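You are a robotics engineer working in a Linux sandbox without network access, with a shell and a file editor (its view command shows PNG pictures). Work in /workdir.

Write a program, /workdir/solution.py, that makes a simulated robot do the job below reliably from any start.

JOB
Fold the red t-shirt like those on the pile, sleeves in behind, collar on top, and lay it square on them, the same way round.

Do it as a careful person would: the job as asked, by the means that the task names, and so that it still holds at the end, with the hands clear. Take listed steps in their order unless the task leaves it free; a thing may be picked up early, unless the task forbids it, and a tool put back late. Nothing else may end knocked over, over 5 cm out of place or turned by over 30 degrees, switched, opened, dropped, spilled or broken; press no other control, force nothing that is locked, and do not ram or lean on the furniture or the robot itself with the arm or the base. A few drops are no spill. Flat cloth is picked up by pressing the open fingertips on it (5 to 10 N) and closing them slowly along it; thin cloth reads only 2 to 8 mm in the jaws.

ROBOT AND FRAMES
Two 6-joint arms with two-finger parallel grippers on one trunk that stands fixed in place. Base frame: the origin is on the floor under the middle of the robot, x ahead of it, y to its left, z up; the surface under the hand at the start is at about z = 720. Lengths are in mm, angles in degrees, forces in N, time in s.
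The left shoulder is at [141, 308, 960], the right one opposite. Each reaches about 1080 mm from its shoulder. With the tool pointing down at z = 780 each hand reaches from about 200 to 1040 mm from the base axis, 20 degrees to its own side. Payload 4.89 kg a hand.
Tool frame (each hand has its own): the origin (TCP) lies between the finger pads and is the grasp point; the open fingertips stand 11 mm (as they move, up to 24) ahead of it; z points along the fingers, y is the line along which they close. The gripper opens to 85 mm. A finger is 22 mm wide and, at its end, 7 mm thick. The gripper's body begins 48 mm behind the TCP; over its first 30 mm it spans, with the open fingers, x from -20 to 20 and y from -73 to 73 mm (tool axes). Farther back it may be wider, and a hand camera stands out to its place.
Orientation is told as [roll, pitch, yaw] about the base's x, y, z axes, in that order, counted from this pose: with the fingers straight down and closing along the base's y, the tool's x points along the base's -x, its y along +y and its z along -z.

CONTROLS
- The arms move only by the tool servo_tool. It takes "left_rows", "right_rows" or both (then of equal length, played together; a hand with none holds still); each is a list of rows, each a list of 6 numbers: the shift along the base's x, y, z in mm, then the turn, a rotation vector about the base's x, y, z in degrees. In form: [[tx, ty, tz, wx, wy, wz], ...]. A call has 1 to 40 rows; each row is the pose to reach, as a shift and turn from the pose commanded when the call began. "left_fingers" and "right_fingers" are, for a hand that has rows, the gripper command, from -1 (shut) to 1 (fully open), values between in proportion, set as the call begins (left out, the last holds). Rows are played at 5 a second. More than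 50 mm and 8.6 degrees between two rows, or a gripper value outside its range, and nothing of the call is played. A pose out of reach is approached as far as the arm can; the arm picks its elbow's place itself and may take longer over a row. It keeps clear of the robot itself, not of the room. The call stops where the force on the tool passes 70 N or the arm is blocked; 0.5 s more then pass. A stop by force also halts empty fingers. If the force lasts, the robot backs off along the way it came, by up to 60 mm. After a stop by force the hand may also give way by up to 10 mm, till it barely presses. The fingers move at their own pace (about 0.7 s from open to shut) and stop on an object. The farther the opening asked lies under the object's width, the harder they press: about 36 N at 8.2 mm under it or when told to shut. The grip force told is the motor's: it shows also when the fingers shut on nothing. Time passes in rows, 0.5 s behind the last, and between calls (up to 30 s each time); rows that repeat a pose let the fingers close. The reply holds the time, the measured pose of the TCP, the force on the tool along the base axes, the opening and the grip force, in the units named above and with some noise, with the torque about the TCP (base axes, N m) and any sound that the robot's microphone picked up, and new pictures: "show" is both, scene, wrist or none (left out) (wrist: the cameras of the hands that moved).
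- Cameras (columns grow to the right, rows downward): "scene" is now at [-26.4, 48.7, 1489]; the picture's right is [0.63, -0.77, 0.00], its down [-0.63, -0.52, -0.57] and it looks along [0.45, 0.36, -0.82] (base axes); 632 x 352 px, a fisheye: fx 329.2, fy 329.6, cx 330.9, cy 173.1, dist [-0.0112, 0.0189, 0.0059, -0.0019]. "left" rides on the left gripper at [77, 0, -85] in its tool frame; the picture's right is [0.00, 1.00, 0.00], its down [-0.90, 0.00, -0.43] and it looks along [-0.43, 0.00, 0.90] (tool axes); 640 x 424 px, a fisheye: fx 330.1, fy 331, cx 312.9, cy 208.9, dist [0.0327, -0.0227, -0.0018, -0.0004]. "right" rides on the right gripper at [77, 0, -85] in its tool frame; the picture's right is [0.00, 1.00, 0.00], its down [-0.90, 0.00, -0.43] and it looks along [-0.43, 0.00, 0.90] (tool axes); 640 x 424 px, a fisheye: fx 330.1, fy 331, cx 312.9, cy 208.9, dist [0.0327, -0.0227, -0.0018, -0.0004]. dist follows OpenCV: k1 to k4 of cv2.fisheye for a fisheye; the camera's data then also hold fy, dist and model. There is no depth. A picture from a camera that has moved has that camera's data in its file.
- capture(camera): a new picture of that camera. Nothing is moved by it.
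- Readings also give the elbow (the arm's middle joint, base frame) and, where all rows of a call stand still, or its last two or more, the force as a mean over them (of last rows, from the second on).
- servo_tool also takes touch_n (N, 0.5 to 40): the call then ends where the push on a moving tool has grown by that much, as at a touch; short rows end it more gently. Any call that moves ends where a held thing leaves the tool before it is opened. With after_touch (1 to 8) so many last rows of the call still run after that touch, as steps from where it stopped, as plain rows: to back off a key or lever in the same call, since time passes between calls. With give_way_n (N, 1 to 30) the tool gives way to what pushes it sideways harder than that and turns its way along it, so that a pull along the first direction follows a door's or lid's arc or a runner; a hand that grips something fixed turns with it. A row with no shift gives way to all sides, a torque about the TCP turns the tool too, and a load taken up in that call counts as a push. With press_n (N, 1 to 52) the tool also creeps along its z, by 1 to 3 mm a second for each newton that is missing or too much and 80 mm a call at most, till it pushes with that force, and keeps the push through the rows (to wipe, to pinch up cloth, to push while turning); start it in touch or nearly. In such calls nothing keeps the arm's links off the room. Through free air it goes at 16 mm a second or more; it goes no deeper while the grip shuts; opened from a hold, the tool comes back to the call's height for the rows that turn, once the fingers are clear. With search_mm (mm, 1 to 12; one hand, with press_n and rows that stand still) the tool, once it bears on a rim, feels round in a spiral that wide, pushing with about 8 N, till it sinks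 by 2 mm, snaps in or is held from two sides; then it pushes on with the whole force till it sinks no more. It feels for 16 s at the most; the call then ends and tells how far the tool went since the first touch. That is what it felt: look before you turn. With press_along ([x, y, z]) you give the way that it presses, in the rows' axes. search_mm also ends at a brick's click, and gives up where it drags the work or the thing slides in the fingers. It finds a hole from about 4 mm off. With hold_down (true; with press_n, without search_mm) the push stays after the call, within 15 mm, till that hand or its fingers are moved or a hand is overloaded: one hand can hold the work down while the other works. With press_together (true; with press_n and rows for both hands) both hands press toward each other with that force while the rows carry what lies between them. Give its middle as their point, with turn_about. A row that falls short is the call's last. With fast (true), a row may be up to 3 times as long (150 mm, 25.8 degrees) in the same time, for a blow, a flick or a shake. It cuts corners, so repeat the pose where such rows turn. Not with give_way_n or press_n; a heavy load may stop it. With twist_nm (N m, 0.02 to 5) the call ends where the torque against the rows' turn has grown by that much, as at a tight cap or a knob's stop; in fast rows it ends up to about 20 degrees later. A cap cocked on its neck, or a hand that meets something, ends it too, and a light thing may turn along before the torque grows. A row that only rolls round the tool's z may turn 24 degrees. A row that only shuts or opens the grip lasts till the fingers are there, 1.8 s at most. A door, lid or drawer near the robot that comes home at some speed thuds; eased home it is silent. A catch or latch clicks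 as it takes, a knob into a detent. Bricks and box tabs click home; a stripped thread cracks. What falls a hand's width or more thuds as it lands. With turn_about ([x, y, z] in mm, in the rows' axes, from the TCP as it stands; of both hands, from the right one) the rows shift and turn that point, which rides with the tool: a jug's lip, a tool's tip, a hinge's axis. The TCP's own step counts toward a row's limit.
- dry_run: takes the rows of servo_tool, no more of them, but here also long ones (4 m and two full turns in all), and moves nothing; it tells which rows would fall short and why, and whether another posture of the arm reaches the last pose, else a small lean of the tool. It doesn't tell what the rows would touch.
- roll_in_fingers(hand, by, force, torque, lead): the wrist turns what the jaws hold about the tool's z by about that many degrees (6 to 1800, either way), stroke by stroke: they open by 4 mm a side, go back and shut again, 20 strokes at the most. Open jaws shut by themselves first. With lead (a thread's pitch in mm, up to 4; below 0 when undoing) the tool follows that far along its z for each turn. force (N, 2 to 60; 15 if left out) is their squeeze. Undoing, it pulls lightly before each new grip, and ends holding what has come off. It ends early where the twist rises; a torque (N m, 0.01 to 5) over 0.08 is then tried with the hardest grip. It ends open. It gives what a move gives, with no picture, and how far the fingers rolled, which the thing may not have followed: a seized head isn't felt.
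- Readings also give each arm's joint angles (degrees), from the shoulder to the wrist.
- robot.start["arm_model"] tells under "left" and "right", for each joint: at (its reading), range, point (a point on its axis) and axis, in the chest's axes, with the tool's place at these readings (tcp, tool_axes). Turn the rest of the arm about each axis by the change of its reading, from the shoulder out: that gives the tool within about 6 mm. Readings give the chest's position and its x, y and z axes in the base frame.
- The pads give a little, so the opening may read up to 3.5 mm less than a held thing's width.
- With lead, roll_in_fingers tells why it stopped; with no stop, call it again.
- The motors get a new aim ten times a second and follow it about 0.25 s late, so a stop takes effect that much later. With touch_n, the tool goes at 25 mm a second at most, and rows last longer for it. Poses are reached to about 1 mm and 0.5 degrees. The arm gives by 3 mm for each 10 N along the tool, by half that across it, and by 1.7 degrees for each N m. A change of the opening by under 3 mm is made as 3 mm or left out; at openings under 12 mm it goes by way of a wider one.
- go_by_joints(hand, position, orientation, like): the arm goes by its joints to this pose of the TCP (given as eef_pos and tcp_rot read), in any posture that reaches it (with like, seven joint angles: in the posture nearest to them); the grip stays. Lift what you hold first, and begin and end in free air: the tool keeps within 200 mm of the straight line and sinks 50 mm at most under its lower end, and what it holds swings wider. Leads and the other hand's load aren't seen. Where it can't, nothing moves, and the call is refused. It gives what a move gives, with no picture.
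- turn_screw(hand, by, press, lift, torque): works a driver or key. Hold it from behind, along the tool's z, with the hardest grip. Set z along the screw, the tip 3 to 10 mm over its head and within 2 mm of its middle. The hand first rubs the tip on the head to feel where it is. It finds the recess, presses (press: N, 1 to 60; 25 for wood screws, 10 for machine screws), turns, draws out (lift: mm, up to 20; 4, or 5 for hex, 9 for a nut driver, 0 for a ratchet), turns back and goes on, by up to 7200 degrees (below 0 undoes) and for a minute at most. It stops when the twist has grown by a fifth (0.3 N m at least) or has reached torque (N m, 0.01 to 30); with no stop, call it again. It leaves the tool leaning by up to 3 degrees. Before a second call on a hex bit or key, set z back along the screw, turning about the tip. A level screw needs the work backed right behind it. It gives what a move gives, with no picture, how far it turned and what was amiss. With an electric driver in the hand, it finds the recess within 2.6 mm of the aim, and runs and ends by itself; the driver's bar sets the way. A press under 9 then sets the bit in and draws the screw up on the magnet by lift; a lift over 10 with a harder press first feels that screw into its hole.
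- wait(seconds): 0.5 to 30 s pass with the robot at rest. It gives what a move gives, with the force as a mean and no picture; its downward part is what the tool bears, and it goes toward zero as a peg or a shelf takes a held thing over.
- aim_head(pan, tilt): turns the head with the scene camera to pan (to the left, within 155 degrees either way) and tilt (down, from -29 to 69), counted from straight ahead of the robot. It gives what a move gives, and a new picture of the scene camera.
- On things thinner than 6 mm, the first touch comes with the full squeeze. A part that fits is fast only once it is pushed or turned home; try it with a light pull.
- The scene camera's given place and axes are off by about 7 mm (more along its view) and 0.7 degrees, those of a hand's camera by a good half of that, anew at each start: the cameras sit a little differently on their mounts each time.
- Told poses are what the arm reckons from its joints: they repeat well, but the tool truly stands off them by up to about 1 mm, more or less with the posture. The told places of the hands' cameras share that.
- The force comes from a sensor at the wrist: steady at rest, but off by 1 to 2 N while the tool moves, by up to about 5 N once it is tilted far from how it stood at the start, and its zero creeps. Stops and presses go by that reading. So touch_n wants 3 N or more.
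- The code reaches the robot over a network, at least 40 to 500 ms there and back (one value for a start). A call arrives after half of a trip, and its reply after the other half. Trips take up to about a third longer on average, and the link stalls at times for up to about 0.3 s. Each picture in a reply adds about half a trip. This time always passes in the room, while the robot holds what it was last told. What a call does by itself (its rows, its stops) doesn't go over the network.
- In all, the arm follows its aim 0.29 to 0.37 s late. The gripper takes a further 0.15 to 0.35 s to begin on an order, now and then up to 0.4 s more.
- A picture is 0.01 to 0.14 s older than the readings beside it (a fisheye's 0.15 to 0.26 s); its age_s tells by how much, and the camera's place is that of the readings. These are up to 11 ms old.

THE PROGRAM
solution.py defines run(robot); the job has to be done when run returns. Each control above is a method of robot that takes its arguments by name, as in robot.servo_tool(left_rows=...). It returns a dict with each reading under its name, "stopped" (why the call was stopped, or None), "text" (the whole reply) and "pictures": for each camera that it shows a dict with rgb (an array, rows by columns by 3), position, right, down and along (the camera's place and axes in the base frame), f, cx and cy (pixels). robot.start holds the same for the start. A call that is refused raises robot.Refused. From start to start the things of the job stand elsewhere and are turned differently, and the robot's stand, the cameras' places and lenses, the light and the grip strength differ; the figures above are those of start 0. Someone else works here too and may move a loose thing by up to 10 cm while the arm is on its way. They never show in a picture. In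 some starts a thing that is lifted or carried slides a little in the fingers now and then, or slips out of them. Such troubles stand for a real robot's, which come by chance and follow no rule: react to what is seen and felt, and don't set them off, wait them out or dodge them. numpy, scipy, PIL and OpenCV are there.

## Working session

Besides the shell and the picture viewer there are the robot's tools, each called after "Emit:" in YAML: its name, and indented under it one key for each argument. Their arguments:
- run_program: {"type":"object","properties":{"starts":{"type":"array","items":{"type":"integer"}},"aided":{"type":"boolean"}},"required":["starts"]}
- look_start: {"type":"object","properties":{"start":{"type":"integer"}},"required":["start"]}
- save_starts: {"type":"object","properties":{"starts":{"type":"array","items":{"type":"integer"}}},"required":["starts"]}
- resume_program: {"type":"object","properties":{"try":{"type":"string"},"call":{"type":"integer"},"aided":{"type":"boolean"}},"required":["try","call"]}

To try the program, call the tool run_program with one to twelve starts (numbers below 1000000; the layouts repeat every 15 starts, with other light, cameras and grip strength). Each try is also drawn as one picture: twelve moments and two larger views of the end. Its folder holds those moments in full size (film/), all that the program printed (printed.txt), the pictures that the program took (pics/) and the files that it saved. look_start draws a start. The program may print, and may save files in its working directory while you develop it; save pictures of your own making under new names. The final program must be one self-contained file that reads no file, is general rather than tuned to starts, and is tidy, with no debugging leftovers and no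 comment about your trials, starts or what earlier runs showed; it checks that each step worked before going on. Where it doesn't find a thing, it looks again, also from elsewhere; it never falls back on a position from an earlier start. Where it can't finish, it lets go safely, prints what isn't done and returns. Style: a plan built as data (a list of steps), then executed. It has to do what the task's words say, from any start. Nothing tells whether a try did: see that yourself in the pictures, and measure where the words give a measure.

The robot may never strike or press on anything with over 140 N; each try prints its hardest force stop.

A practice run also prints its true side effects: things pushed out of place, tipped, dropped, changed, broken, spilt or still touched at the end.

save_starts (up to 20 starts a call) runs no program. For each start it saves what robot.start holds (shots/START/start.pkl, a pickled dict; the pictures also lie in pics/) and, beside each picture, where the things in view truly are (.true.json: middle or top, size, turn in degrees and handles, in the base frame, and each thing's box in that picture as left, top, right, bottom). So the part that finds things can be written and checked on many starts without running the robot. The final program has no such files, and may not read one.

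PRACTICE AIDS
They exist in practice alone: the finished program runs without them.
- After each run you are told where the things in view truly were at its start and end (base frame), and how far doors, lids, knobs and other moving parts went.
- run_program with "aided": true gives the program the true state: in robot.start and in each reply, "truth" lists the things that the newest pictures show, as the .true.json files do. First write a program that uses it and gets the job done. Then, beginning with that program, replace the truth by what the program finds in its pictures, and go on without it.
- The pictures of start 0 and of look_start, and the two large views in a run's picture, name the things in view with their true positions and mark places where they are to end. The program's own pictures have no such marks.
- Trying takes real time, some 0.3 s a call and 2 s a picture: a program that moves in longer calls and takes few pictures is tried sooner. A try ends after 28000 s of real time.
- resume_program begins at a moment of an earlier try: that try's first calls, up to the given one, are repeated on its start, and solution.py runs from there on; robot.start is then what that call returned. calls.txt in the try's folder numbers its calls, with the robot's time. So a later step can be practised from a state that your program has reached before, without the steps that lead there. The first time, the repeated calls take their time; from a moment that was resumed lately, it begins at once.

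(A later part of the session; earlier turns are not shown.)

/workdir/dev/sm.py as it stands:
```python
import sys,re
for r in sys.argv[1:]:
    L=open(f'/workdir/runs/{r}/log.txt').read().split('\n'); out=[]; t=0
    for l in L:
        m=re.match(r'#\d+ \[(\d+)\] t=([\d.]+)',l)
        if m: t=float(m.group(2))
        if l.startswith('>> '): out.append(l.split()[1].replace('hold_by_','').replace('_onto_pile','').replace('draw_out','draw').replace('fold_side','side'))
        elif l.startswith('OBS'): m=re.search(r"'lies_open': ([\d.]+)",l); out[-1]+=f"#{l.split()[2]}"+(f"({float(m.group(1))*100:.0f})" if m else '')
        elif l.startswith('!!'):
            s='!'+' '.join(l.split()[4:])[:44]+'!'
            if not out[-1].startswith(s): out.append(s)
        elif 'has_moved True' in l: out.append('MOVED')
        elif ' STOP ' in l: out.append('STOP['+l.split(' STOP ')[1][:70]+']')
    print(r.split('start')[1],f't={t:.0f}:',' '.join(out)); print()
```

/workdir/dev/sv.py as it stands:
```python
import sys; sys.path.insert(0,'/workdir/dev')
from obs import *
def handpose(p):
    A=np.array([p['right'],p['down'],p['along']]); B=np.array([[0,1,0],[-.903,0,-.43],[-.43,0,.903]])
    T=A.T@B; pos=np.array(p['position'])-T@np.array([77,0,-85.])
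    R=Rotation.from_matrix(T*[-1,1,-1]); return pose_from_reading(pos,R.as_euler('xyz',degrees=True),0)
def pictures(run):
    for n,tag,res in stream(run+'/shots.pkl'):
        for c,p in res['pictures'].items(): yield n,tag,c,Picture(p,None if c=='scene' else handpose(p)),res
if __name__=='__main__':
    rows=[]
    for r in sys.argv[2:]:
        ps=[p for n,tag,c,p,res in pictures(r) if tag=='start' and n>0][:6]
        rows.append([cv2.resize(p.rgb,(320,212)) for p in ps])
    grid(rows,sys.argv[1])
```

Emit:
run_program:
  starts: [60,61,62,64,65,67,68,69,70,71,72,74]
  aided: true

```text
start 60: the program ran to its end; ended at 486 s after 217 calls; force stops 0; side effects: none; picture: runs/026_start60/film.png
truly, at the start (base frame, mm): red t-shirt middle [660.0, 274.0, 746.0], its own corners (two of the hem, then the upper outer ends) [[677.0, 266.0, 721.0], [648.0, 326.0, 721.0], [628.0, 364.0, 725.0], [721.0, 196.0, 721.0]], the middle of its top edge [668.0, 389.0, 721.0], 24% lying open; folded teal t-shirt middle [822.0, -91.0, 751.0], turned -85.0 degrees
truly, at the end (base frame, mm): red t-shirt middle [696.0, 290.0, 726.0], its own corners (two of the hem, then the upper outer ends) [[506.0, 106.0, 730.0], [483.0, 416.0, 722.0], [798.0, 532.0, 740.0], [776.0, 67.0, 724.0]], the middle of its top edge [695.0, 305.0, 726.0], 71% lying open
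Could not see that the shirt lies neatly: the shirt does not lie square on the pile.
late
t 485.3

start 61: the program ran to its end; ended at 246 s after 126 calls; force stops 0; side effects: none; picture: runs/026_start61/film.png
truly, at the start (base frame, mm): red t-shirt middle [614.0, 126.0, 746.0], its own corners (two of the hem, then the upper outer ends) [[633.0, 125.0, 721.0], [583.0, 169.0, 721.0], [551.0, 197.0, 725.0], [699.0, 76.0, 721.0]], the middle of its top edge [578.0, 235.0, 721.0], 24% lying open; folded teal t-shirt middle [580.0, -341.0, 751.0], turned -96.0 degrees; folded yellow t-shirt middle [579.0, -342.0, 730.0], turned -98.0 degrees
truly, at the end (base frame, mm): red t-shirt middle [572.0, -335.0, 774.0], its own corners (two of the hem, then the upper outer ends) [[673.0, -252.0, 765.0], [660.0, -391.0, 767.0], [627.0, -308.0, 781.0], [617.0, -367.0, 769.0]], the middle of its top edge [688.0, -355.0, 763.0], 31% lying open
The folded shirt lies on the pile.
t 245.8

start 62: the program ran to its end; ended at 372 s after 175 calls; force stops 0; side effects: none; picture: runs/026_start62/film.png
truly, at the start (base frame, mm): red t-shirt middle [587.0, -317.0, 746.0], its own corners (two of the hem, then the upper outer ends) [[601.0, -330.0, 721.0], [589.0, -264.0, 721.0], [581.0, -223.0, 725.0], [624.0, -409.0, 721.0]], the middle of its top edge [626.0, -209.0, 721.0], 24% lying open; folded teal t-shirt middle [384.0, -684.0, 751.0], turned -145.0 degrees; folded yellow t-shirt middle [382.0, -683.0, 730.0], turned -147.0 degrees
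truly, at the end (base frame, mm): red t-shirt middle [363.0, -679.0, 777.0], its own corners (two of the hem, then the upper outer ends) [[452.0, -741.0, 767.0], [353.0, -765.0, 768.0], [435.0, -705.0, 781.0], [358.0, -699.0, 782.0]], the middle of its top edge [425.0, -779.0, 763.0], 28% lying open
The folded shirt lies on the pile.
t 371.6

start 64: the program ran to its end; ended at 234 s after 125 calls; force stops 0; side effects: none; picture: runs/026_start64/film.png
truly, at the start (base frame, mm): red t-shirt middle [610.0, 98.0, 746.0], its own corners (two of the hem, then the upper outer ends) [[629.0, 94.0, 721.0], [587.0, 146.0, 721.0], [560.0, 179.0, 725.0], [686.0, 34.0, 721.0]], the middle of its top edge [594.0, 212.0, 721.0], 24% lying open; folded teal t-shirt middle [598.0, -295.0, 751.0], turned -78.0 degrees; folded yellow t-shirt middle [597.0, -286.0, 730.0], turned -80.0 degrees
truly, at the end (base frame, mm): red t-shirt middle [589.0, -294.0, 776.0], its own corners (two of the hem, then the upper outer ends) [[661.0, -213.0, 767.0], [686.0, -308.0, 771.0], [636.0, -241.0, 790.0], [633.0, -271.0, 772.0]], the middle of its top edge [704.0, -271.0, 763.0], 28% lying open
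The folded shirt lies on the pile.
t 233.6

start 65: the program ran to its end; ended at 307 s after 128 calls; force stops 0; side effects: none; picture: runs/026_start65/film.png
truly, at the start (base frame, mm): red t-shirt middle [763.0, 280.0, 746.0], its own corners (two of the hem, then the upper outer ends) [[782.0, 278.0, 721.0], [735.0, 325.0, 721.0], [704.0, 355.0, 725.0], [846.0, 226.0, 721.0]], the middle of its top edge [734.0, 391.0, 721.0], 24% lying open; folded teal t-shirt middle [826.0, -186.0, 751.0], turned -77.0 degrees; folded yellow t-shirt middle [825.0, -177.0, 730.0], turned -79.0 degrees
truly, at the end (base frame, mm): red t-shirt middle [817.0, -185.0, 775.0], its own corners (two of the hem, then the upper outer ends) [[879.0, -129.0, 772.0], [919.0, -228.0, 770.0], [873.0, -164.0, 770.0], [854.0, -202.0, 766.0]], the middle of its top edge [932.0, -153.0, 763.0], 30% lying open
The folded shirt lies on the pile.
t 305.5

start 67: the program ran to its end; ended at 244 s after 128 calls; force stops 0; side effects: none; picture: runs/026_start67/film.png
truly, at the start (base frame, mm): red t-shirt middle [665.0, 156.0, 746.0], its own corners (two of the hem, then the upper outer ends) [[680.0, 144.0, 721.0], [667.0, 210.0, 721.0], [659.0, 251.0, 725.0], [703.0, 65.0, 721.0]], the middle of its top edge [704.0, 265.0, 721.0], 24% lying open; folded teal t-shirt middle [587.0, -323.0, 751.0], turned -115.0 degrees; folded yellow t-shirt middle [585.0, -314.0, 730.0], turned -118.0 degrees
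truly, at the end (base frame, mm): red t-shirt middle [584.0, -323.0, 774.0], its own corners (two of the hem, then the upper outer ends) [[669.0, -319.0, 770.0], [612.0, -401.0, 775.0], [650.0, -344.0, 775.0], [612.0, -366.0, 769.0]], the middle of its top edge [696.0, -374.0, 756.0], 32% lying open
The folded shirt lies on the pile.
t 243.5

start 68: the program ran to its end; ended at 496 s after 241 calls; force stops 0; side effects: none; picture: runs/026_start68/film.png
truly, at the start (base frame, mm): red t-shirt middle [440.0, -408.0, 746.0], its own corners (two of the hem, then the upper outer ends) [[452.0, -423.0, 721.0], [454.0, -356.0, 721.0], [454.0, -314.0, 725.0], [457.0, -505.0, 721.0]], the middle of its top edge [501.0, -310.0, 721.0], 24% lying open
truly, at the end (base frame, mm): red t-shirt middle [403.0, -209.0, 734.0], its own corners (two of the hem, then the upper outer ends) [[500.0, -280.0, 738.0], [312.0, -391.0, 722.0], [413.0, -397.0, 733.0], [365.0, 20.0, 738.0]], the middle of its top edge [404.0, -184.0, 738.0], 38% lying open
Could not fold its left side in behind: the side is not folded straight.
late
t 496.1

start 69: the program ran to its end; ended at 515 s after 222 calls; force stops 0; side effects: beach pile was pushed out of place; picture: runs/026_start69/film.png
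truly, at the start (base frame, mm): red t-shirt middle [622.0, 74.0, 746.0], its own corners (two of the hem, then the upper outer ends) [[640.0, 70.0, 721.0], [597.0, 122.0, 721.0], [570.0, 154.0, 725.0], [699.0, 13.0, 721.0]], the middle of its top edge [602.0, 187.0, 721.0], 24% lying open; folded teal t-shirt middle [692.0, -231.0, 751.0], turned -80.0 degrees; folded yellow t-shirt middle [692.0, -222.0, 730.0], turned -83.0 degrees
truly, at the end (base frame, mm): red t-shirt middle [587.0, 214.0, 726.0], its own corners (two of the hem, then the upper outer ends) [[369.0, 316.0, 722.0], [349.0, 113.0, 724.0], [649.0, 32.0, 721.0], [694.0, 202.0, 721.0]], the middle of its top edge [786.0, 221.0, 722.0], 74% lying open
Could not see that the shirt lies neatly: something sticks out of the folded shirt.
late
t 513.5

start 70: the program ran to its end; ended at 211 s after 106 calls; force stops 0; side effects: none; picture: runs/026_start70/film.png
truly, at the start (base frame, mm): red t-shirt middle [735.0, 131.0, 746.0], its own corners (two of the hem, then the upper outer ends) [[751.0, 121.0, 721.0], [729.0, 184.0, 721.0], [714.0, 223.0, 725.0], [786.0, 46.0, 721.0]], the middle of its top edge [757.0, 243.0, 721.0], 24% lying open; folded teal t-shirt middle [767.0, -275.0, 751.0], turned -69.0 degrees; folded yellow t-shirt middle [764.0, -271.0, 730.0], turned -71.0 degrees
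truly, at the end (base frame, mm): red t-shirt middle [759.0, -277.0, 777.0], its own corners (two of the hem, then the upper outer ends) [[821.0, -211.0, 771.0], [850.0, -283.0, 777.0], [787.0, -220.0, 786.0], [798.0, -252.0, 777.0]], the middle of its top edge [871.0, -248.0, 763.0], 29% lying open
The folded shirt lies on the pile.
t 210.9

start 71: the program ran to its end; ended at 403 s after 174 calls; force stops 0; side effects: none; picture: runs/026_start71/film.png
truly, at the start (base frame, mm): red t-shirt middle [566.0, -467.0, 746.0], its own corners (two of the hem, then the upper outer ends) [[573.0, -485.0, 721.0], [595.0, -422.0, 721.0], [609.0, -382.0, 725.0], [552.0, -565.0, 721.0]], the middle of its top edge [655.0, -393.0, 721.0], 24% lying open; folded teal t-shirt middle [173.0, -756.0, 751.0], turned -111.0 degrees; folded yellow t-shirt middle [172.0, -753.0, 730.0], turned -113.0 degrees
truly, at the end (base frame, mm): red t-shirt middle [146.0, -768.0, 773.0], its own corners (two of the hem, then the upper outer ends) [[253.0, -769.0, 770.0], [180.0, -879.0, 754.0], [227.0, -765.0, 780.0], [155.0, -789.0, 770.0]], the middle of its top edge [246.0, -831.0, 763.0], 30% lying open
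The folded shirt lies on the pile.
t 402.0

start 72: the program ran to its end; ended at 485 s after 229 calls; force stops 0; side effects: none; picture: runs/026_start72/film.png
truly, at the start (base frame, mm): red t-shirt middle [749.0, 181.0, 746.0], its own corners (two of the hem, then the upper outer ends) [[768.0, 180.0, 721.0], [717.0, 224.0, 721.0], [685.0, 251.0, 725.0], [835.0, 133.0, 721.0]], the middle of its top edge [711.0, 289.0, 721.0], 24% lying open; folded teal t-shirt middle [799.0, -127.0, 751.0], turned -55.0 degrees; folded yellow t-shirt middle [794.0, -129.0, 730.0], turned -58.0 degrees
truly, at the end (base frame, mm): red t-shirt middle [674.0, 283.0, 725.0], its own corners (two of the hem, then the upper outer ends) [[441.0, 171.0, 723.0], [481.0, 462.0, 728.0], [807.0, 497.0, 731.0], [730.0, 32.0, 732.0]], the middle of its top edge [844.0, 245.0, 722.0], 87% lying open
late
t 484.3

start 74: the program ran to its end; ended at 443 s after 181 calls; force stops 0; side effects: none; picture: runs/026_start74/film.png
truly, at the start (base frame, mm): red t-shirt middle [609.0, 49.0, 746.0], its own corners (two of the hem, then the upper outer ends) [[626.0, 40.0, 721.0], [600.0, 101.0, 721.0], [583.0, 140.0, 725.0], [664.0, -33.0, 721.0]], the middle of its top edge [625.0, 163.0, 721.0], 24% lying open; folded teal t-shirt middle [718.0, -277.0, 751.0], turned -57.0 degrees; folded yellow t-shirt middle [713.0, -279.0, 730.0], turned -60.0 degrees
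truly, at the end (base frame, mm): red t-shirt middle [713.0, -277.0, 774.0], its own corners (two of the hem, then the upper outer ends) [[754.0, -192.0, 769.0], [797.0, -278.0, 770.0], [735.0, -221.0, 775.0], [769.0, -286.0, 775.0]], the middle of its top edge [816.0, -212.0, 762.0], 30% lying open
The folded shirt lies on the pile.
t 441.5
```

```bash
cd /workdir && python3 dev/sm.py $(ls runs | grep ^026) | cut -c1-900; cat dev/fin.py; rm -f view/*.png; python3 dev/fin.py view/a.png $(ls runs | grep ^026)
```

```text
60 t=485: survey#26(24) return_pile draw#36(44) ends#53(70) sleeves#70(68) hem#84(87) side#99(72) side#111(54) stack#126(31) inspect !the shirt does not lie square on the pile!#131(31) return_pile take_off_pile#143(35) draw#153(32) ends#170(61) draw#180(40) ends#197(62) sleeves#214(71)

61 t=246: survey#26(24) return_pile draw#36(41) ends#53(62) sleeves#70(65) hem#84(88) side#96(74) side#108(53) stack#123(31) inspect return_pile return_pile

62 t=372: survey#26(24) return_pile draw#36(44) ends#53(53) draw#63(37) sleeves#77(71) hem#91(90) side#103(73) side#115(52) stack route_to_berth shove_pile#138(29) inspect return_pile shove_pile#148(28) shove_pile#156(28) shove_pile#164(28) shove_pile#172(28) return_pile

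64 t=234: survey#26(24) return_pile draw#36(41) ends#53(59) sleeves#67(66) hem#81(87) side#95(72) side#107(51) stack#122(28) inspect return_pile return_pile

65 t=306: survey#26(24) return_pile draw#36(49) ends#53(59) sleeves#70(66) hem#84(89) side#98(72) side#110(53) stack#125(30) inspect return_pile return_pile

67 t=244: survey#26(24) return_pile draw#36(45) ends#53(61) sleeves#70(64) hem#84(90) side#98(73) side#110(54) stack#125(32) inspect return_pile return_pile

68 t=496: survey#27(24) return_pile draw#37(42) ends#54(65) sleeves#71(83) hem#85(86) side#97(73) !the side is not folded straight!#102(73) return_pile draw#112(40) ends#129(69) sleeves#146(93) hem !the hands have no room to lift the shirt by !#151(93) hem !the hands have no room to lift the shirt by !#156(93) draw#166(41) draw#176(37) ends#193(65) sleeves#210(74) hem !the hands have no room to lift the shirt by !#215(74) hem !the hands have no room to lift the shirt by !#220(74) draw#230(37) draw#240(38)

69 t=514: survey#26(24) return_pile draw#36(41) ends#53(55) sleeves#70(66) hem#84(89) side#100(73) side#112(52) stack#127(30) inspect !something sticks out of the folded shirt!#132(30) return_pile take_off_pile#144(41) draw#154(47) ends#171(60) sleeves#188(67) hem#202(90) side#218(74)

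70 t=211: survey#26(24) return_pile draw#36(40) ends#50(68) hem#64(90) side#76(75) side#88(51) stack#103(29) inspect return_pile return_pile

71 t=402: survey#27(24) return_pile draw#37(44) ends#54(70) sleeves#71(87) hem#85(90) side#97(75) side#110(52) stack route_to_berth shove_pile route_to_berth shove_pile route_to_berth shove_pile#146(30) inspect return_pile shove_pile#155(30) shove_pile#163(29) shove_pile#171(30) return_pile

72 t=484: survey#26(24) return_pile draw#36(46) ends STOP[stopped in row 6 (right hand): the held thing left the tool; the comma] !a move with the shirt was stopped, or the sh!#55(47) draw !no hand gets at this place!#60(47) draw#70(47) draw#80(34) sleeves#97(60) draw#107(36) sleeves#124(44) draw#134(38) ends#151(53) draw#161(25) draw#171(51) ends#188(52) draw#198(46) ends#215(64) sleeves#229(87)

74 t=442: survey#26(24) return_pile draw#36(48) ends#53(52) draw#64(40) ends#81(49) draw#92(49) ends#109(64) sleeves#126(70) hem#140(88) side#152(75) side#164(52) stack#178(30) inspect return_pile return_pile

"""fin.py out RUN... : every view of a packet on the pile, against the true pile"""
import sys,re,ast; sys.path.insert(0,'/workdir/dev')
from sv import *
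ims=[]
for r in sys.argv[2:]:
  O=[(o,dict(MORE)) for o in observations('runs/'+r)]
  t=[t for q in stream(f'runs/{r}/shots.pkl') for t in q[2].get('truth') or [] if 'teal' in t['name']]
  last=-99
  for (tag,n,ps,T),M in O:
    if M['z']<760 or n-last<7: continue
    last=n
    S=Rectangle(M['pile'].mean(0),unit(M['pile'][0]-M['pile'][1]),norm(M['pile'][0]-M['pile'][1]),norm(M['pile'][1]-M['pile'][2])); row=[]
    tt=[x for q in stream(f'runs/{r}/shots.pkl') if q[0]<=n for x in q[2].get('truth') or [] if 'teal' in x['name']]
    P=Rectangle(tt[-1]['centre'][:2],heading(tt[-1]['yaw']+90),229,189) if tt else Rectangle(S.origin,S.forward,229,189)
    if norm(P.origin-S.origin)>25: P=Rectangle(S.origin,S.forward,229,189)
    if norm(P.origin-M['middle'])>60: continue
    sh=Shirt(TopView(ps,P.origin,220,772,1.)); L=P.local(sh.outline.ring); K=Rectangle.fitted(sh.outline.ring).facing(P.forward)
    print(r,n,tag[:4],f"back {L[:,0].min()+114.5:4.0f} front {L[:,0].max()-114.5:4.0f} right {L[:,1].min()+94.5:4.0f} left {L[:,1].max()-94.5:4.0f} fit {K.size.round()} turn {wrap(bearing(K.forward)-bearing(P.forward)):.1f} out {K.distance(sh.outline.ring).max():.0f}",
          *([f"| mid {P.local(np.array(T['centre'][:2])).round()} top {T['top_z']} hem {P.local(np.array(T['own_corners'])[:2,:2]).round().tolist()} neck {P.local(np.array(T['neck'][:2])).round()} pile {P.local(S.origin).round()} {wrap(bearing(S.forward)-bearing(P.forward)):.1f}"] if T else []))
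    g=np.arange(160,-160,-1.); pts=P.at(g[:,None]+0*g,g[None]+0*g[:,None]); v=TopView(ps,P.origin,240,772,1.); im=cv2.remap(v.rgb,v.cells(pts)[...,::-1].astype('f4'),None,cv2.INTER_LINEAR)
    cv2.rectangle(im,(160-94,160-114),(160+94,160+114),(255,255,255),1); cv2.putText(im,f"{r} #{n} {tag[:4]}",(2,12),0,.45,(255,255,255))
    if T:
        for c,q in zip(((0,255,255),(0,255,255),(255,255,0),(255,255,0)),T['own_corners']): cv2.circle(im,tuple((160-P.local(np.array(q[:2]))[::-1]).astype(int).tolist()),2,c,-1)
    ims.append(im)
grid([ims[i:i+4] for i in range(0,len(ims),4)],sys.argv[1])
026_start60 126 stac back    2 front    4 right  -28 left   10 fit [215. 211.] turn 0.8 out 11 | mid [-6. -1.] top 796.0 hem [[85.0, 43.0], [88.0, -89.0]] neck [106.   3.] pile [ 2. -1.] -0.1
026_start61 123 stac back    1 front    8 right   -8 left   14 fit [218. 201.] turn -1.2 out 13 | mid [-9.  5.] top 797.0 hem [[83.0, 98.0], [85.0, -41.0]] neck [109.  -3.] pile [-0.  1.] 0.3
026_start62 138 shov back    2 front    8 right    2 left    7 fit [217. 188.] turn -0.1 out 15 | mid [-11.   4.] top 800.0 hem [[87.0, 52.0], [60.0, -46.0]] neck [107.   8.] pile [-0. -2.] -0.0
026_start62 148 shov back   -9 front   -2 right  -21 left  -10 fit [219. 188.] turn -4.0 out 14 | mid [-16. -13.] top 800.0 hem [[85.0, 27.0], [51.0, -69.0]] neck [102. -16.] pile [0. 0.] 0.0
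026_start62 156 shov back   -1 front    7 right  -17 left   -9 fit [218. 188.] turn -1.3 out 14 | mid [-10. -14.] top 800.0 hem [[89.0, 31.0], [60.0, -67.0]] neck [108. -11.] pile [0. 0.] 0.0
026_start62 164 shov back   -0 front    9 right  -16 left   -7 fit [219. 188.] turn 1.3 out 14 | mid [-10. -14.] top 800.0 hem [[86.0, 35.0], [61.0, -63.0]] neck [107.  -6.] pile [0. 0.] 0.0
026_start62 172 shov back   -1 front   12 right  -20 left   -6 fit [219. 188.] turn 3.7 out 15 | mid [-10. -15.] top 800.0 hem [[84.0, 39.0], [64.0, -61.0]] neck [107.  -1.] pile [0. 0.] 0.0
026_start64 122 stac back    2 front    4 right   -2 left    5 fit [218. 185.] turn -1.8 out 11 | mid [-9.  3.] top 803.0 hem [[79.0, 67.0], [83.0, -31.0]] neck [109.   1.] pile [-1. -1.] 0.4
026_start65 125 stac back    0 front    5 right   -6 left   12 fit [222. 195.] turn -0.5 out 9 | mid [-9.  3.] top 796.0 hem [[64.0, 44.0], [81.0, -62.0]] neck [111.   8.] pile [-0. -1.] -0.0
026_start67 125 stac back    4 front   15 right  -20 left   11 fit [225. 205.] turn -0.6 out 12 | mid [-3. -1.] top 797.0 hem [[73.0, 38.0], [56.0, -60.0]] neck [120.  -0.] pile [ 4. -2.] -0.8
026_start69 127 stac back   -1 front    1 right  -35 left    1 fit [215. 201.] turn -0.6 out 19 | mid [-6. -7.] top 796.0 hem [[81.0, 41.0], [78.0, -111.0]] neck [103. -11.] pile [-0. -1.] 0.3
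026_start70 103 stac back    2 front   -1 right   -1 left   10 fit [216. 187.] turn 1.7 out 10 | mid [-8.  1.] top 800.0 hem [[73.0, 40.0], [75.0, -37.0]] neck [107. -12.] pile [-4.  2.] 1.0
026_start71 146 shov back   -5 front    2 right  -17 left   -1 fit [220. 188.] turn 1.1 out 13 | mid [-11.  -6.] top 794.0 hem [[81.0, 50.0], [81.0, -79.0]] neck [107.  -4.] pile [-2. -0.] 1.3
026_start71 155 shov back   -7 front   -1 right  -31 left  -10 fit [221. 188.] turn -3.0 out 13 | mid [-14. -18.] top 794.0 hem [[81.0, 32.0], [73.0, -97.0]] neck [104. -24.] pile [0. 0.] 0.0
026_start71 163 shov back    5 front    6 right  -29 left  -20 fit [217. 182.] turn -2.5 out 10 | mid [ -4. -25.] top 793.0 hem [[89.0, 26.0], [83.0, -102.0]] neck [113. -29.] pile [0. 0.] 0.0
026_start71 171 shov back   -9 front   -0 right  -18 left  -10 fit [220. 183.] turn 4.5 out 10 | mid [-14. -20.] top 793.0 hem [[72.0, 44.0], [80.0, -88.0]] neck [103. -10.] pile [0. 0.] 0.0
026_start74 178 stac back    4 front   14 right    2 left   12 fit [223. 185.] turn 2.8 out 11 | mid [-4.  3.] top 794.0 hem [[76.0, 52.0], [66.0, -44.0]] neck [118.   1.] pile [-1.  2.] 0.8
```

View /workdir/view/a.png

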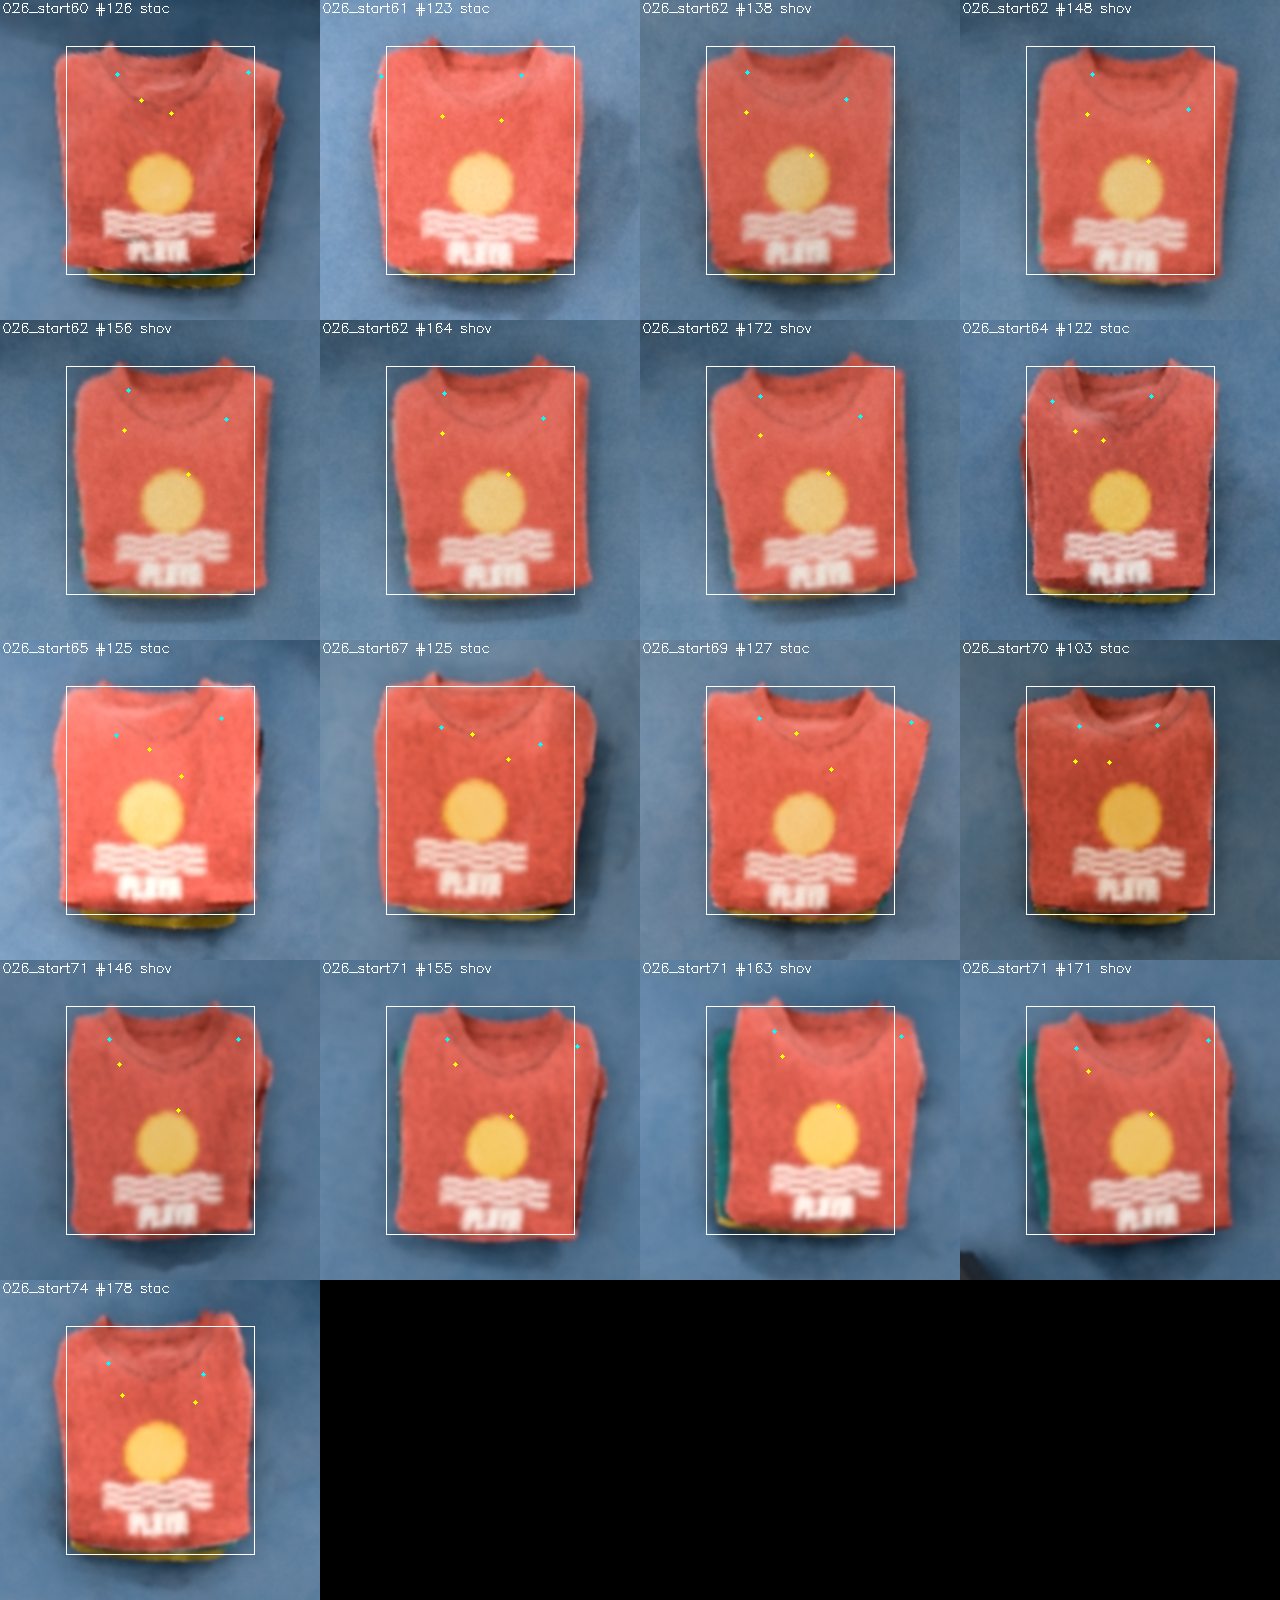

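```bash
cd /workdir && cat dev/fs.py; rm -f view/*.png; python3 dev/fs.py view/a.png 026_start60 026_start69 026_start67 026_start61 026_start71 026_start64 026_start65 026_start70 026_start74 026_start62
```

```text
"""fs.py out RUN... : flat shirt and side folds, upright in the shirt's frame"""
import sys,re,ast; sys.path.insert(0,'/workdir/dev')
from sv import *
ims=[]
for r in sys.argv[2:]:
    O=list(observations('runs/'+r))
    for i,(tag,n,ps,T) in enumerate(O):
        nxt=O[i+1][0] if i+1<len(O) else ''
        if not(tag=='fold_side' or (nxt=='fold_side' and tag=='hold_by_hem')) or (i and n-O[i-1][1]<7): continue
        C=np.array(T['own_corners'])[:,:2]; neck=np.array(T['neck'][:2]); mid=np.array(T['centre'][:2])
        sh=Shirt(TopView(ps,mid,400,727,2.)); 
        f=unit(neck-C[:2].mean(0)) if tag!='fold_side' else unit(neck-(C[:2].mean(0)))
        if tag=='fold_side': f=Rectangle.fitted(sh.outline.ring).facing(f).forward
        F=Frame(neck,f); a=np.arange(50,-450,-2.); c=np.arange(200,-200,-2.); pts=F.at(a[:,None]+0*c,c[None]+0*a[:,None]); v=TopView(ps,mid,400,727,1.5)
        im=cv2.remap(v.rgb,v.cells(pts)[...,::-1].astype('f4'),None,cv2.INTER_LINEAR)
        for s in (94,-94): cv2.line(im,(100+s//2,14),(100+s//2,250),(255,255,255),1)
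        for col,q in zip(((0,255,255),(0,255,255),(255,255,0),(255,255,0)),C): l=F.local(q); cv2.circle(im,(int(100-l[1]/2),int(25-l[0]/2)),2,col,-1)
        cv2.putText(im,f"{r.split('start')[1]} #{n} {tag[-4:]}",(2,12),0,.45,(255,255,255)); ims.append(im)
grid([ims[i:i+9] for i in range(0,len(ims),9)],sys.argv[1])
```

View /workdir/view/a.png

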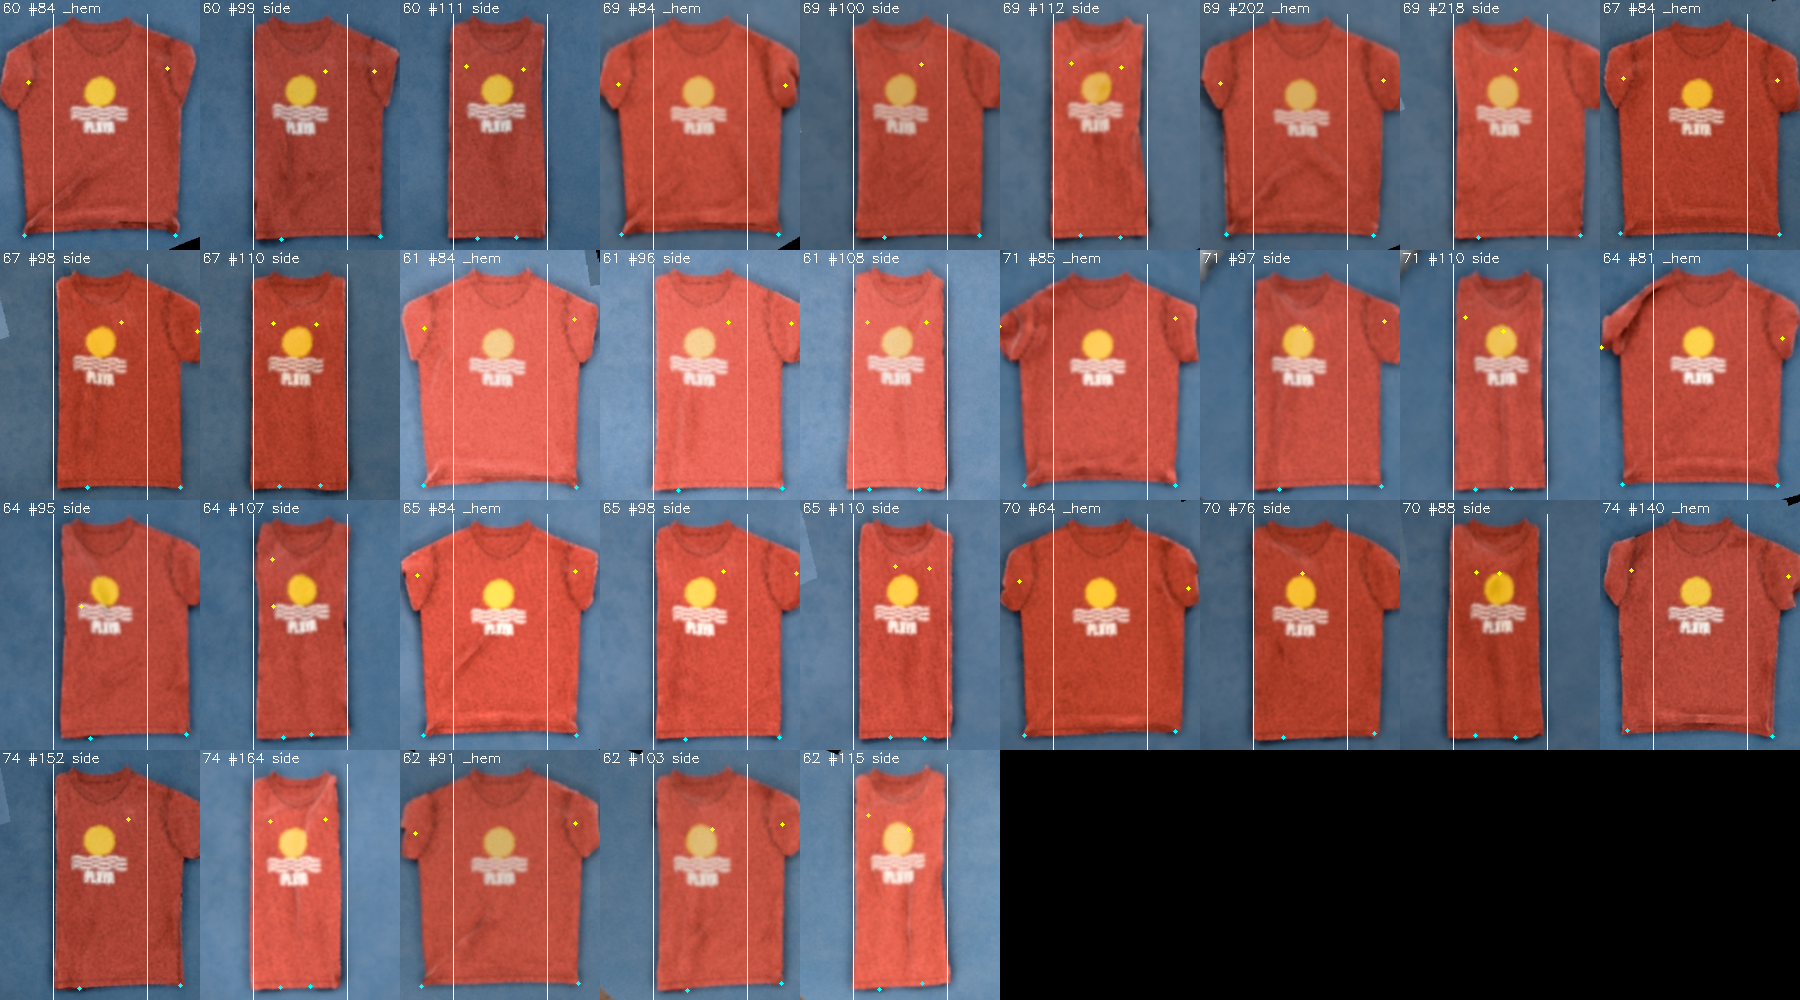

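```bash
cd /workdir && for s in 60 69 67 61 71 64 65 70 74 62; do echo "== $s"; awk '/^>> stack/{f=1} f&&/^OBS/{exit} f' runs/026_start$s/log.txt | grep -E "^#.*(touch_n=6.*w5|left=-1.0|n=[234][0-9] +\|l.*\|r)|folded" | cut -c1-190; done
```

```text
== 60
  = folded R([559.2 304. ] 0.9 [441.7 188.8])
#118 [2366] t=255.9 n=6 touch_n=6 touch |l 544 374 744.2 r 0 0 -89 F -0 0 3 w56.4
#119 [2387] t=257.8 n=6 touch_n=6 touch |r 545 234 744.4 r 0 -0 91 F -0 -0 2 w56.0
#120 [2419] t=260.2 n=1 left=-1.0 right=-1.0  |l 544 374 748.2 r 0 0 -89 F -1 0 10 w6.8 |r 546 234 747.8 r -0 -1 91 F 1 -0 9 w6.4
#121 [2518] t=269.1 n=40   |l 782 -24 853.8 r 21 0 -85 F 1 0 1 w6.4 |r 794 -165 853.2 r -21 0 95 F 1 0 -2 w6.0
== 69
  = folded R([577.2 233.2] -13.8 [441.6 181. ])
#119 [2327] t=267.2 n=6 touch_n=6 touch |l 581 301 744.3 r 0 0 -104 F -1 0 3 w56.6
#120 [2344] t=269.3 n=6 touch_n=6 touch |r 548 172 744.8 r 0 0 76 F -0 -0 3 w56.2
#121 [2393] t=273.4 n=1 left=-1.0 right=-1.0  |l 581 301 748.6 r 0 0 -104 F -1 0 10 w6.6 |r 549 172 748.5 r -0 0 76 F -1 -1 10 w5.9
#122 [2484] t=282.4 n=40   |l 604 -180 822.2 r 26 0 -80 F 1 0 0 w6.2 |r 628 -311 820.7 r -26 0 100 F -1 1 0 w4.3
== 67
  = folded R([556.  126.7] -6.4 [435.5 188.3])
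#117 [2228] t=222.9 n=6 touch_n=6 touch |l 545 199 744.2 r -0 -0 -96 F -1 0 2 w56.3
#118 [2249] t=224.7 n=6 touch_n=6 touch |r 530 59 744.9 r 0 0 84 F -0 -1 3 w56.0
#119 [2291] t=227.1 n=1 left=-1.0 right=-1.0  |l 546 199 747.9 r -0 -0 -96 F -2 0 10 w7.2 |r 530 59 748.5 r -0 0 84 F 1 -0 9 w6.1
#120 [2428] t=236.0 n=40   |l 624 -265 885.7 r 16 0 -116 F -0 -1 1 w6.7 |r 563 -392 885.1 r -16 0 64 F 0 -1 -1 w6.1
== 61
  = folded R([528.9 101.8] 0.6 [441.1 186.3])
#115 [2236] t=225.2 n=6 touch_n=6 touch |l 513 170 744.4 r 0 0 -90 F -0 -1 3 w55.9
#116 [2258] t=227.1 n=6 touch_n=6 touch |r 515 33 744.4 r 0 -0 91 F -1 -1 3 w55.9
#117 [2308] t=229.5 n=1 left=-1.0 right=-1.0  |l 514 170 748.5 r 1 -0 -90 F 2 -1 9 w6.5 |r 516 33 748.4 r -0 -0 91 F -0 -0 12 w6.5
#118 [2421] t=238.2 n=40   |l 550 -267 854.9 r 21 -0 -96 F 1 0 -0 w6.0 |r 537 -406 854.5 r -21 0 84 F 1 -1 1 w6.0
== 71
  = folded R([ 571.5 -217.4] -7.4 [433.8 175.1])
#139 [2497] t=320.7 n=6 touch_n=6 touch |l 567 -152 744.7 r 0 -0 -98 F 0 0 3 w56.1
#140 [2511] t=322.6 n=6 touch_n=6 touch |r 551 -279 744.2 r 0 -0 83 F -0 0 4 w56.4
#141 [2546] t=325.8 n=1 left=-1.0 right=-1.0  |l 567 -153 748.9 r -0 -0 -98 F -2 -0 9 w6.9 |r 551 -280 748.0 r -0 -0 83 F 1 0 11 w7.2
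#142 [2630] t=333.6 n=35   |l 381 -374 806.3 r 0 -12 -102 F -0 -0 0 w6.9 |r 355 -500 805.8 r 0 12 78 F 0 0 1 w7.2
== 64
  = folded R([572.1 180.1] -9.1 [439.4 177.9])
#114 [2147] t=212.4 n=6 touch_n=6 touch |l 568 247 744.3 r 0 -0 -99 F -0 0 3 w56.2
#115 [2170] t=214.2 n=6 touch_n=6 touch |r 548 118 744.9 r 0 0 81 F -1 0 3 w56.2
#116 [2228] t=217.3 n=1 left=-1.0 right=-1.0  |l 569 246 748.0 r 0 -0 -99 F -1 -0 10 w5.5 |r 548 119 748.8 r -0 -0 81 F -0 -0 10 w6.3
#117 [2350] t=226.0 n=40   |l 507 -246 821.7 r 26 -8 -80 F -0 0 -0 w5.5 |r 536 -380 821.7 r -26 -8 104 F 1 0 0 w5.9
== 65
  = folded R([598.7 243.9] 3.0 [435.5 185.2])
#117 [2372] t=281.2 n=6 touch_n=6 touch |l 577 311 744.0 r 0 -0 -87 F -1 0 2 w56.4
#118 [2389] t=283.4 n=6 touch_n=6 touch |r 584 174 744.5 r 0 -0 93 F -1 0 3 w56.4
#119 [2435] t=287.4 n=1 left=-1.0 right=-1.0  |l 578 311 748.5 r 0 -0 -87 F 0 1 9 w7.6 |r 585 175 748.5 r 0 -1 93 F -0 -0 10 w7.1
#120 [2523] t=296.5 n=40   |l 775 -128 854.5 r 21 0 -77 F -1 0 -0 w7.1 |r 805 -262 853.9 r -21 0 103 F -0 0 0 w6.4
== 70
  = folded R([576.  177.6] 0.4 [438.1 182. ])
#95 [1954] t=186.9 n=6 touch_n=6 touch |l 561 244 744.3 r -0 0 -90 F -0 -1 3 w56.3
#96 [1982] t=188.8 n=6 touch_n=6 touch |r 561 111 744.1 r 0 0 90 F -0 -1 2 w56.7
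#97 [2094] t=194.5 n=1 left=-1.0 right=-1.0  |l 562 244 748.0 r 0 0 -90 F 1 -1 8 w6.6 |r 562 111 748.3 r -0 -0 90 F -0 1 11 w8.4
#98 [2223] t=203.2 n=40   |l 685 -230 836.5 r 24 -8 -70 F -1 -1 -2 w6.3 |r 736 -361 836.7 r -23 -8 114 F -1 1 0 w7.3
== 74
  = folded R([565.8 168.4] 1.0 [432.5 178.5])
#171 [3221] t=416.9 n=6 touch_n=6 touch |l 550 233 744.2 r 0 0 -89 F 0 -0 3 w55.9
#172 [3241] t=419.1 n=6 touch_n=6 touch |r 552 103 744.3 r 0 0 91 F -1 -0 3 w56.2
#173 [3304] t=425.2 n=1 left=-1.0 right=-1.0  |l 551 232 748.3 r 0 0 -89 F 1 0 10 w7.2 |r 552 103 748.4 r 0 -0 91 F -0 1 9 w6.8
#174 [3395] t=434.2 n=40   |l 597 -273 805.3 r 28 -8 -58 F 1 -0 1 w6.8 |r 674 -387 804.4 r -28 -8 126 F -2 1 1 w6.1
== 62
  = folded R([ 581.2 -132.6] -2.7 [439.4 177.8])
#131 [2487] t=277.4 n=6 touch_n=6 touch |l 569 -68 744.4 r 0 -0 -92 F 0 0 2 w56.4
#132 [2502] t=279.2 n=6 touch_n=6 touch |r 563 -197 744.5 r 0 -0 88 F -1 -1 4 w56.4
#133 [2574] t=285.1 n=1 left=-1.0 right=-1.0  |l 570 -67 748.0 r 0 -0 -92 F 0 -0 8 w7.1 |r 564 -197 748.7 r -0 -0 87 F -0 -0 13 w7.6
#134 [2665] t=293.1 n=36   |l 482 -312 807.3 r 14 -0 -97 F 0 0 0 w6.9 |r 466 -441 807.2 r -14 0 83 F -0 0 1 w6.9
```

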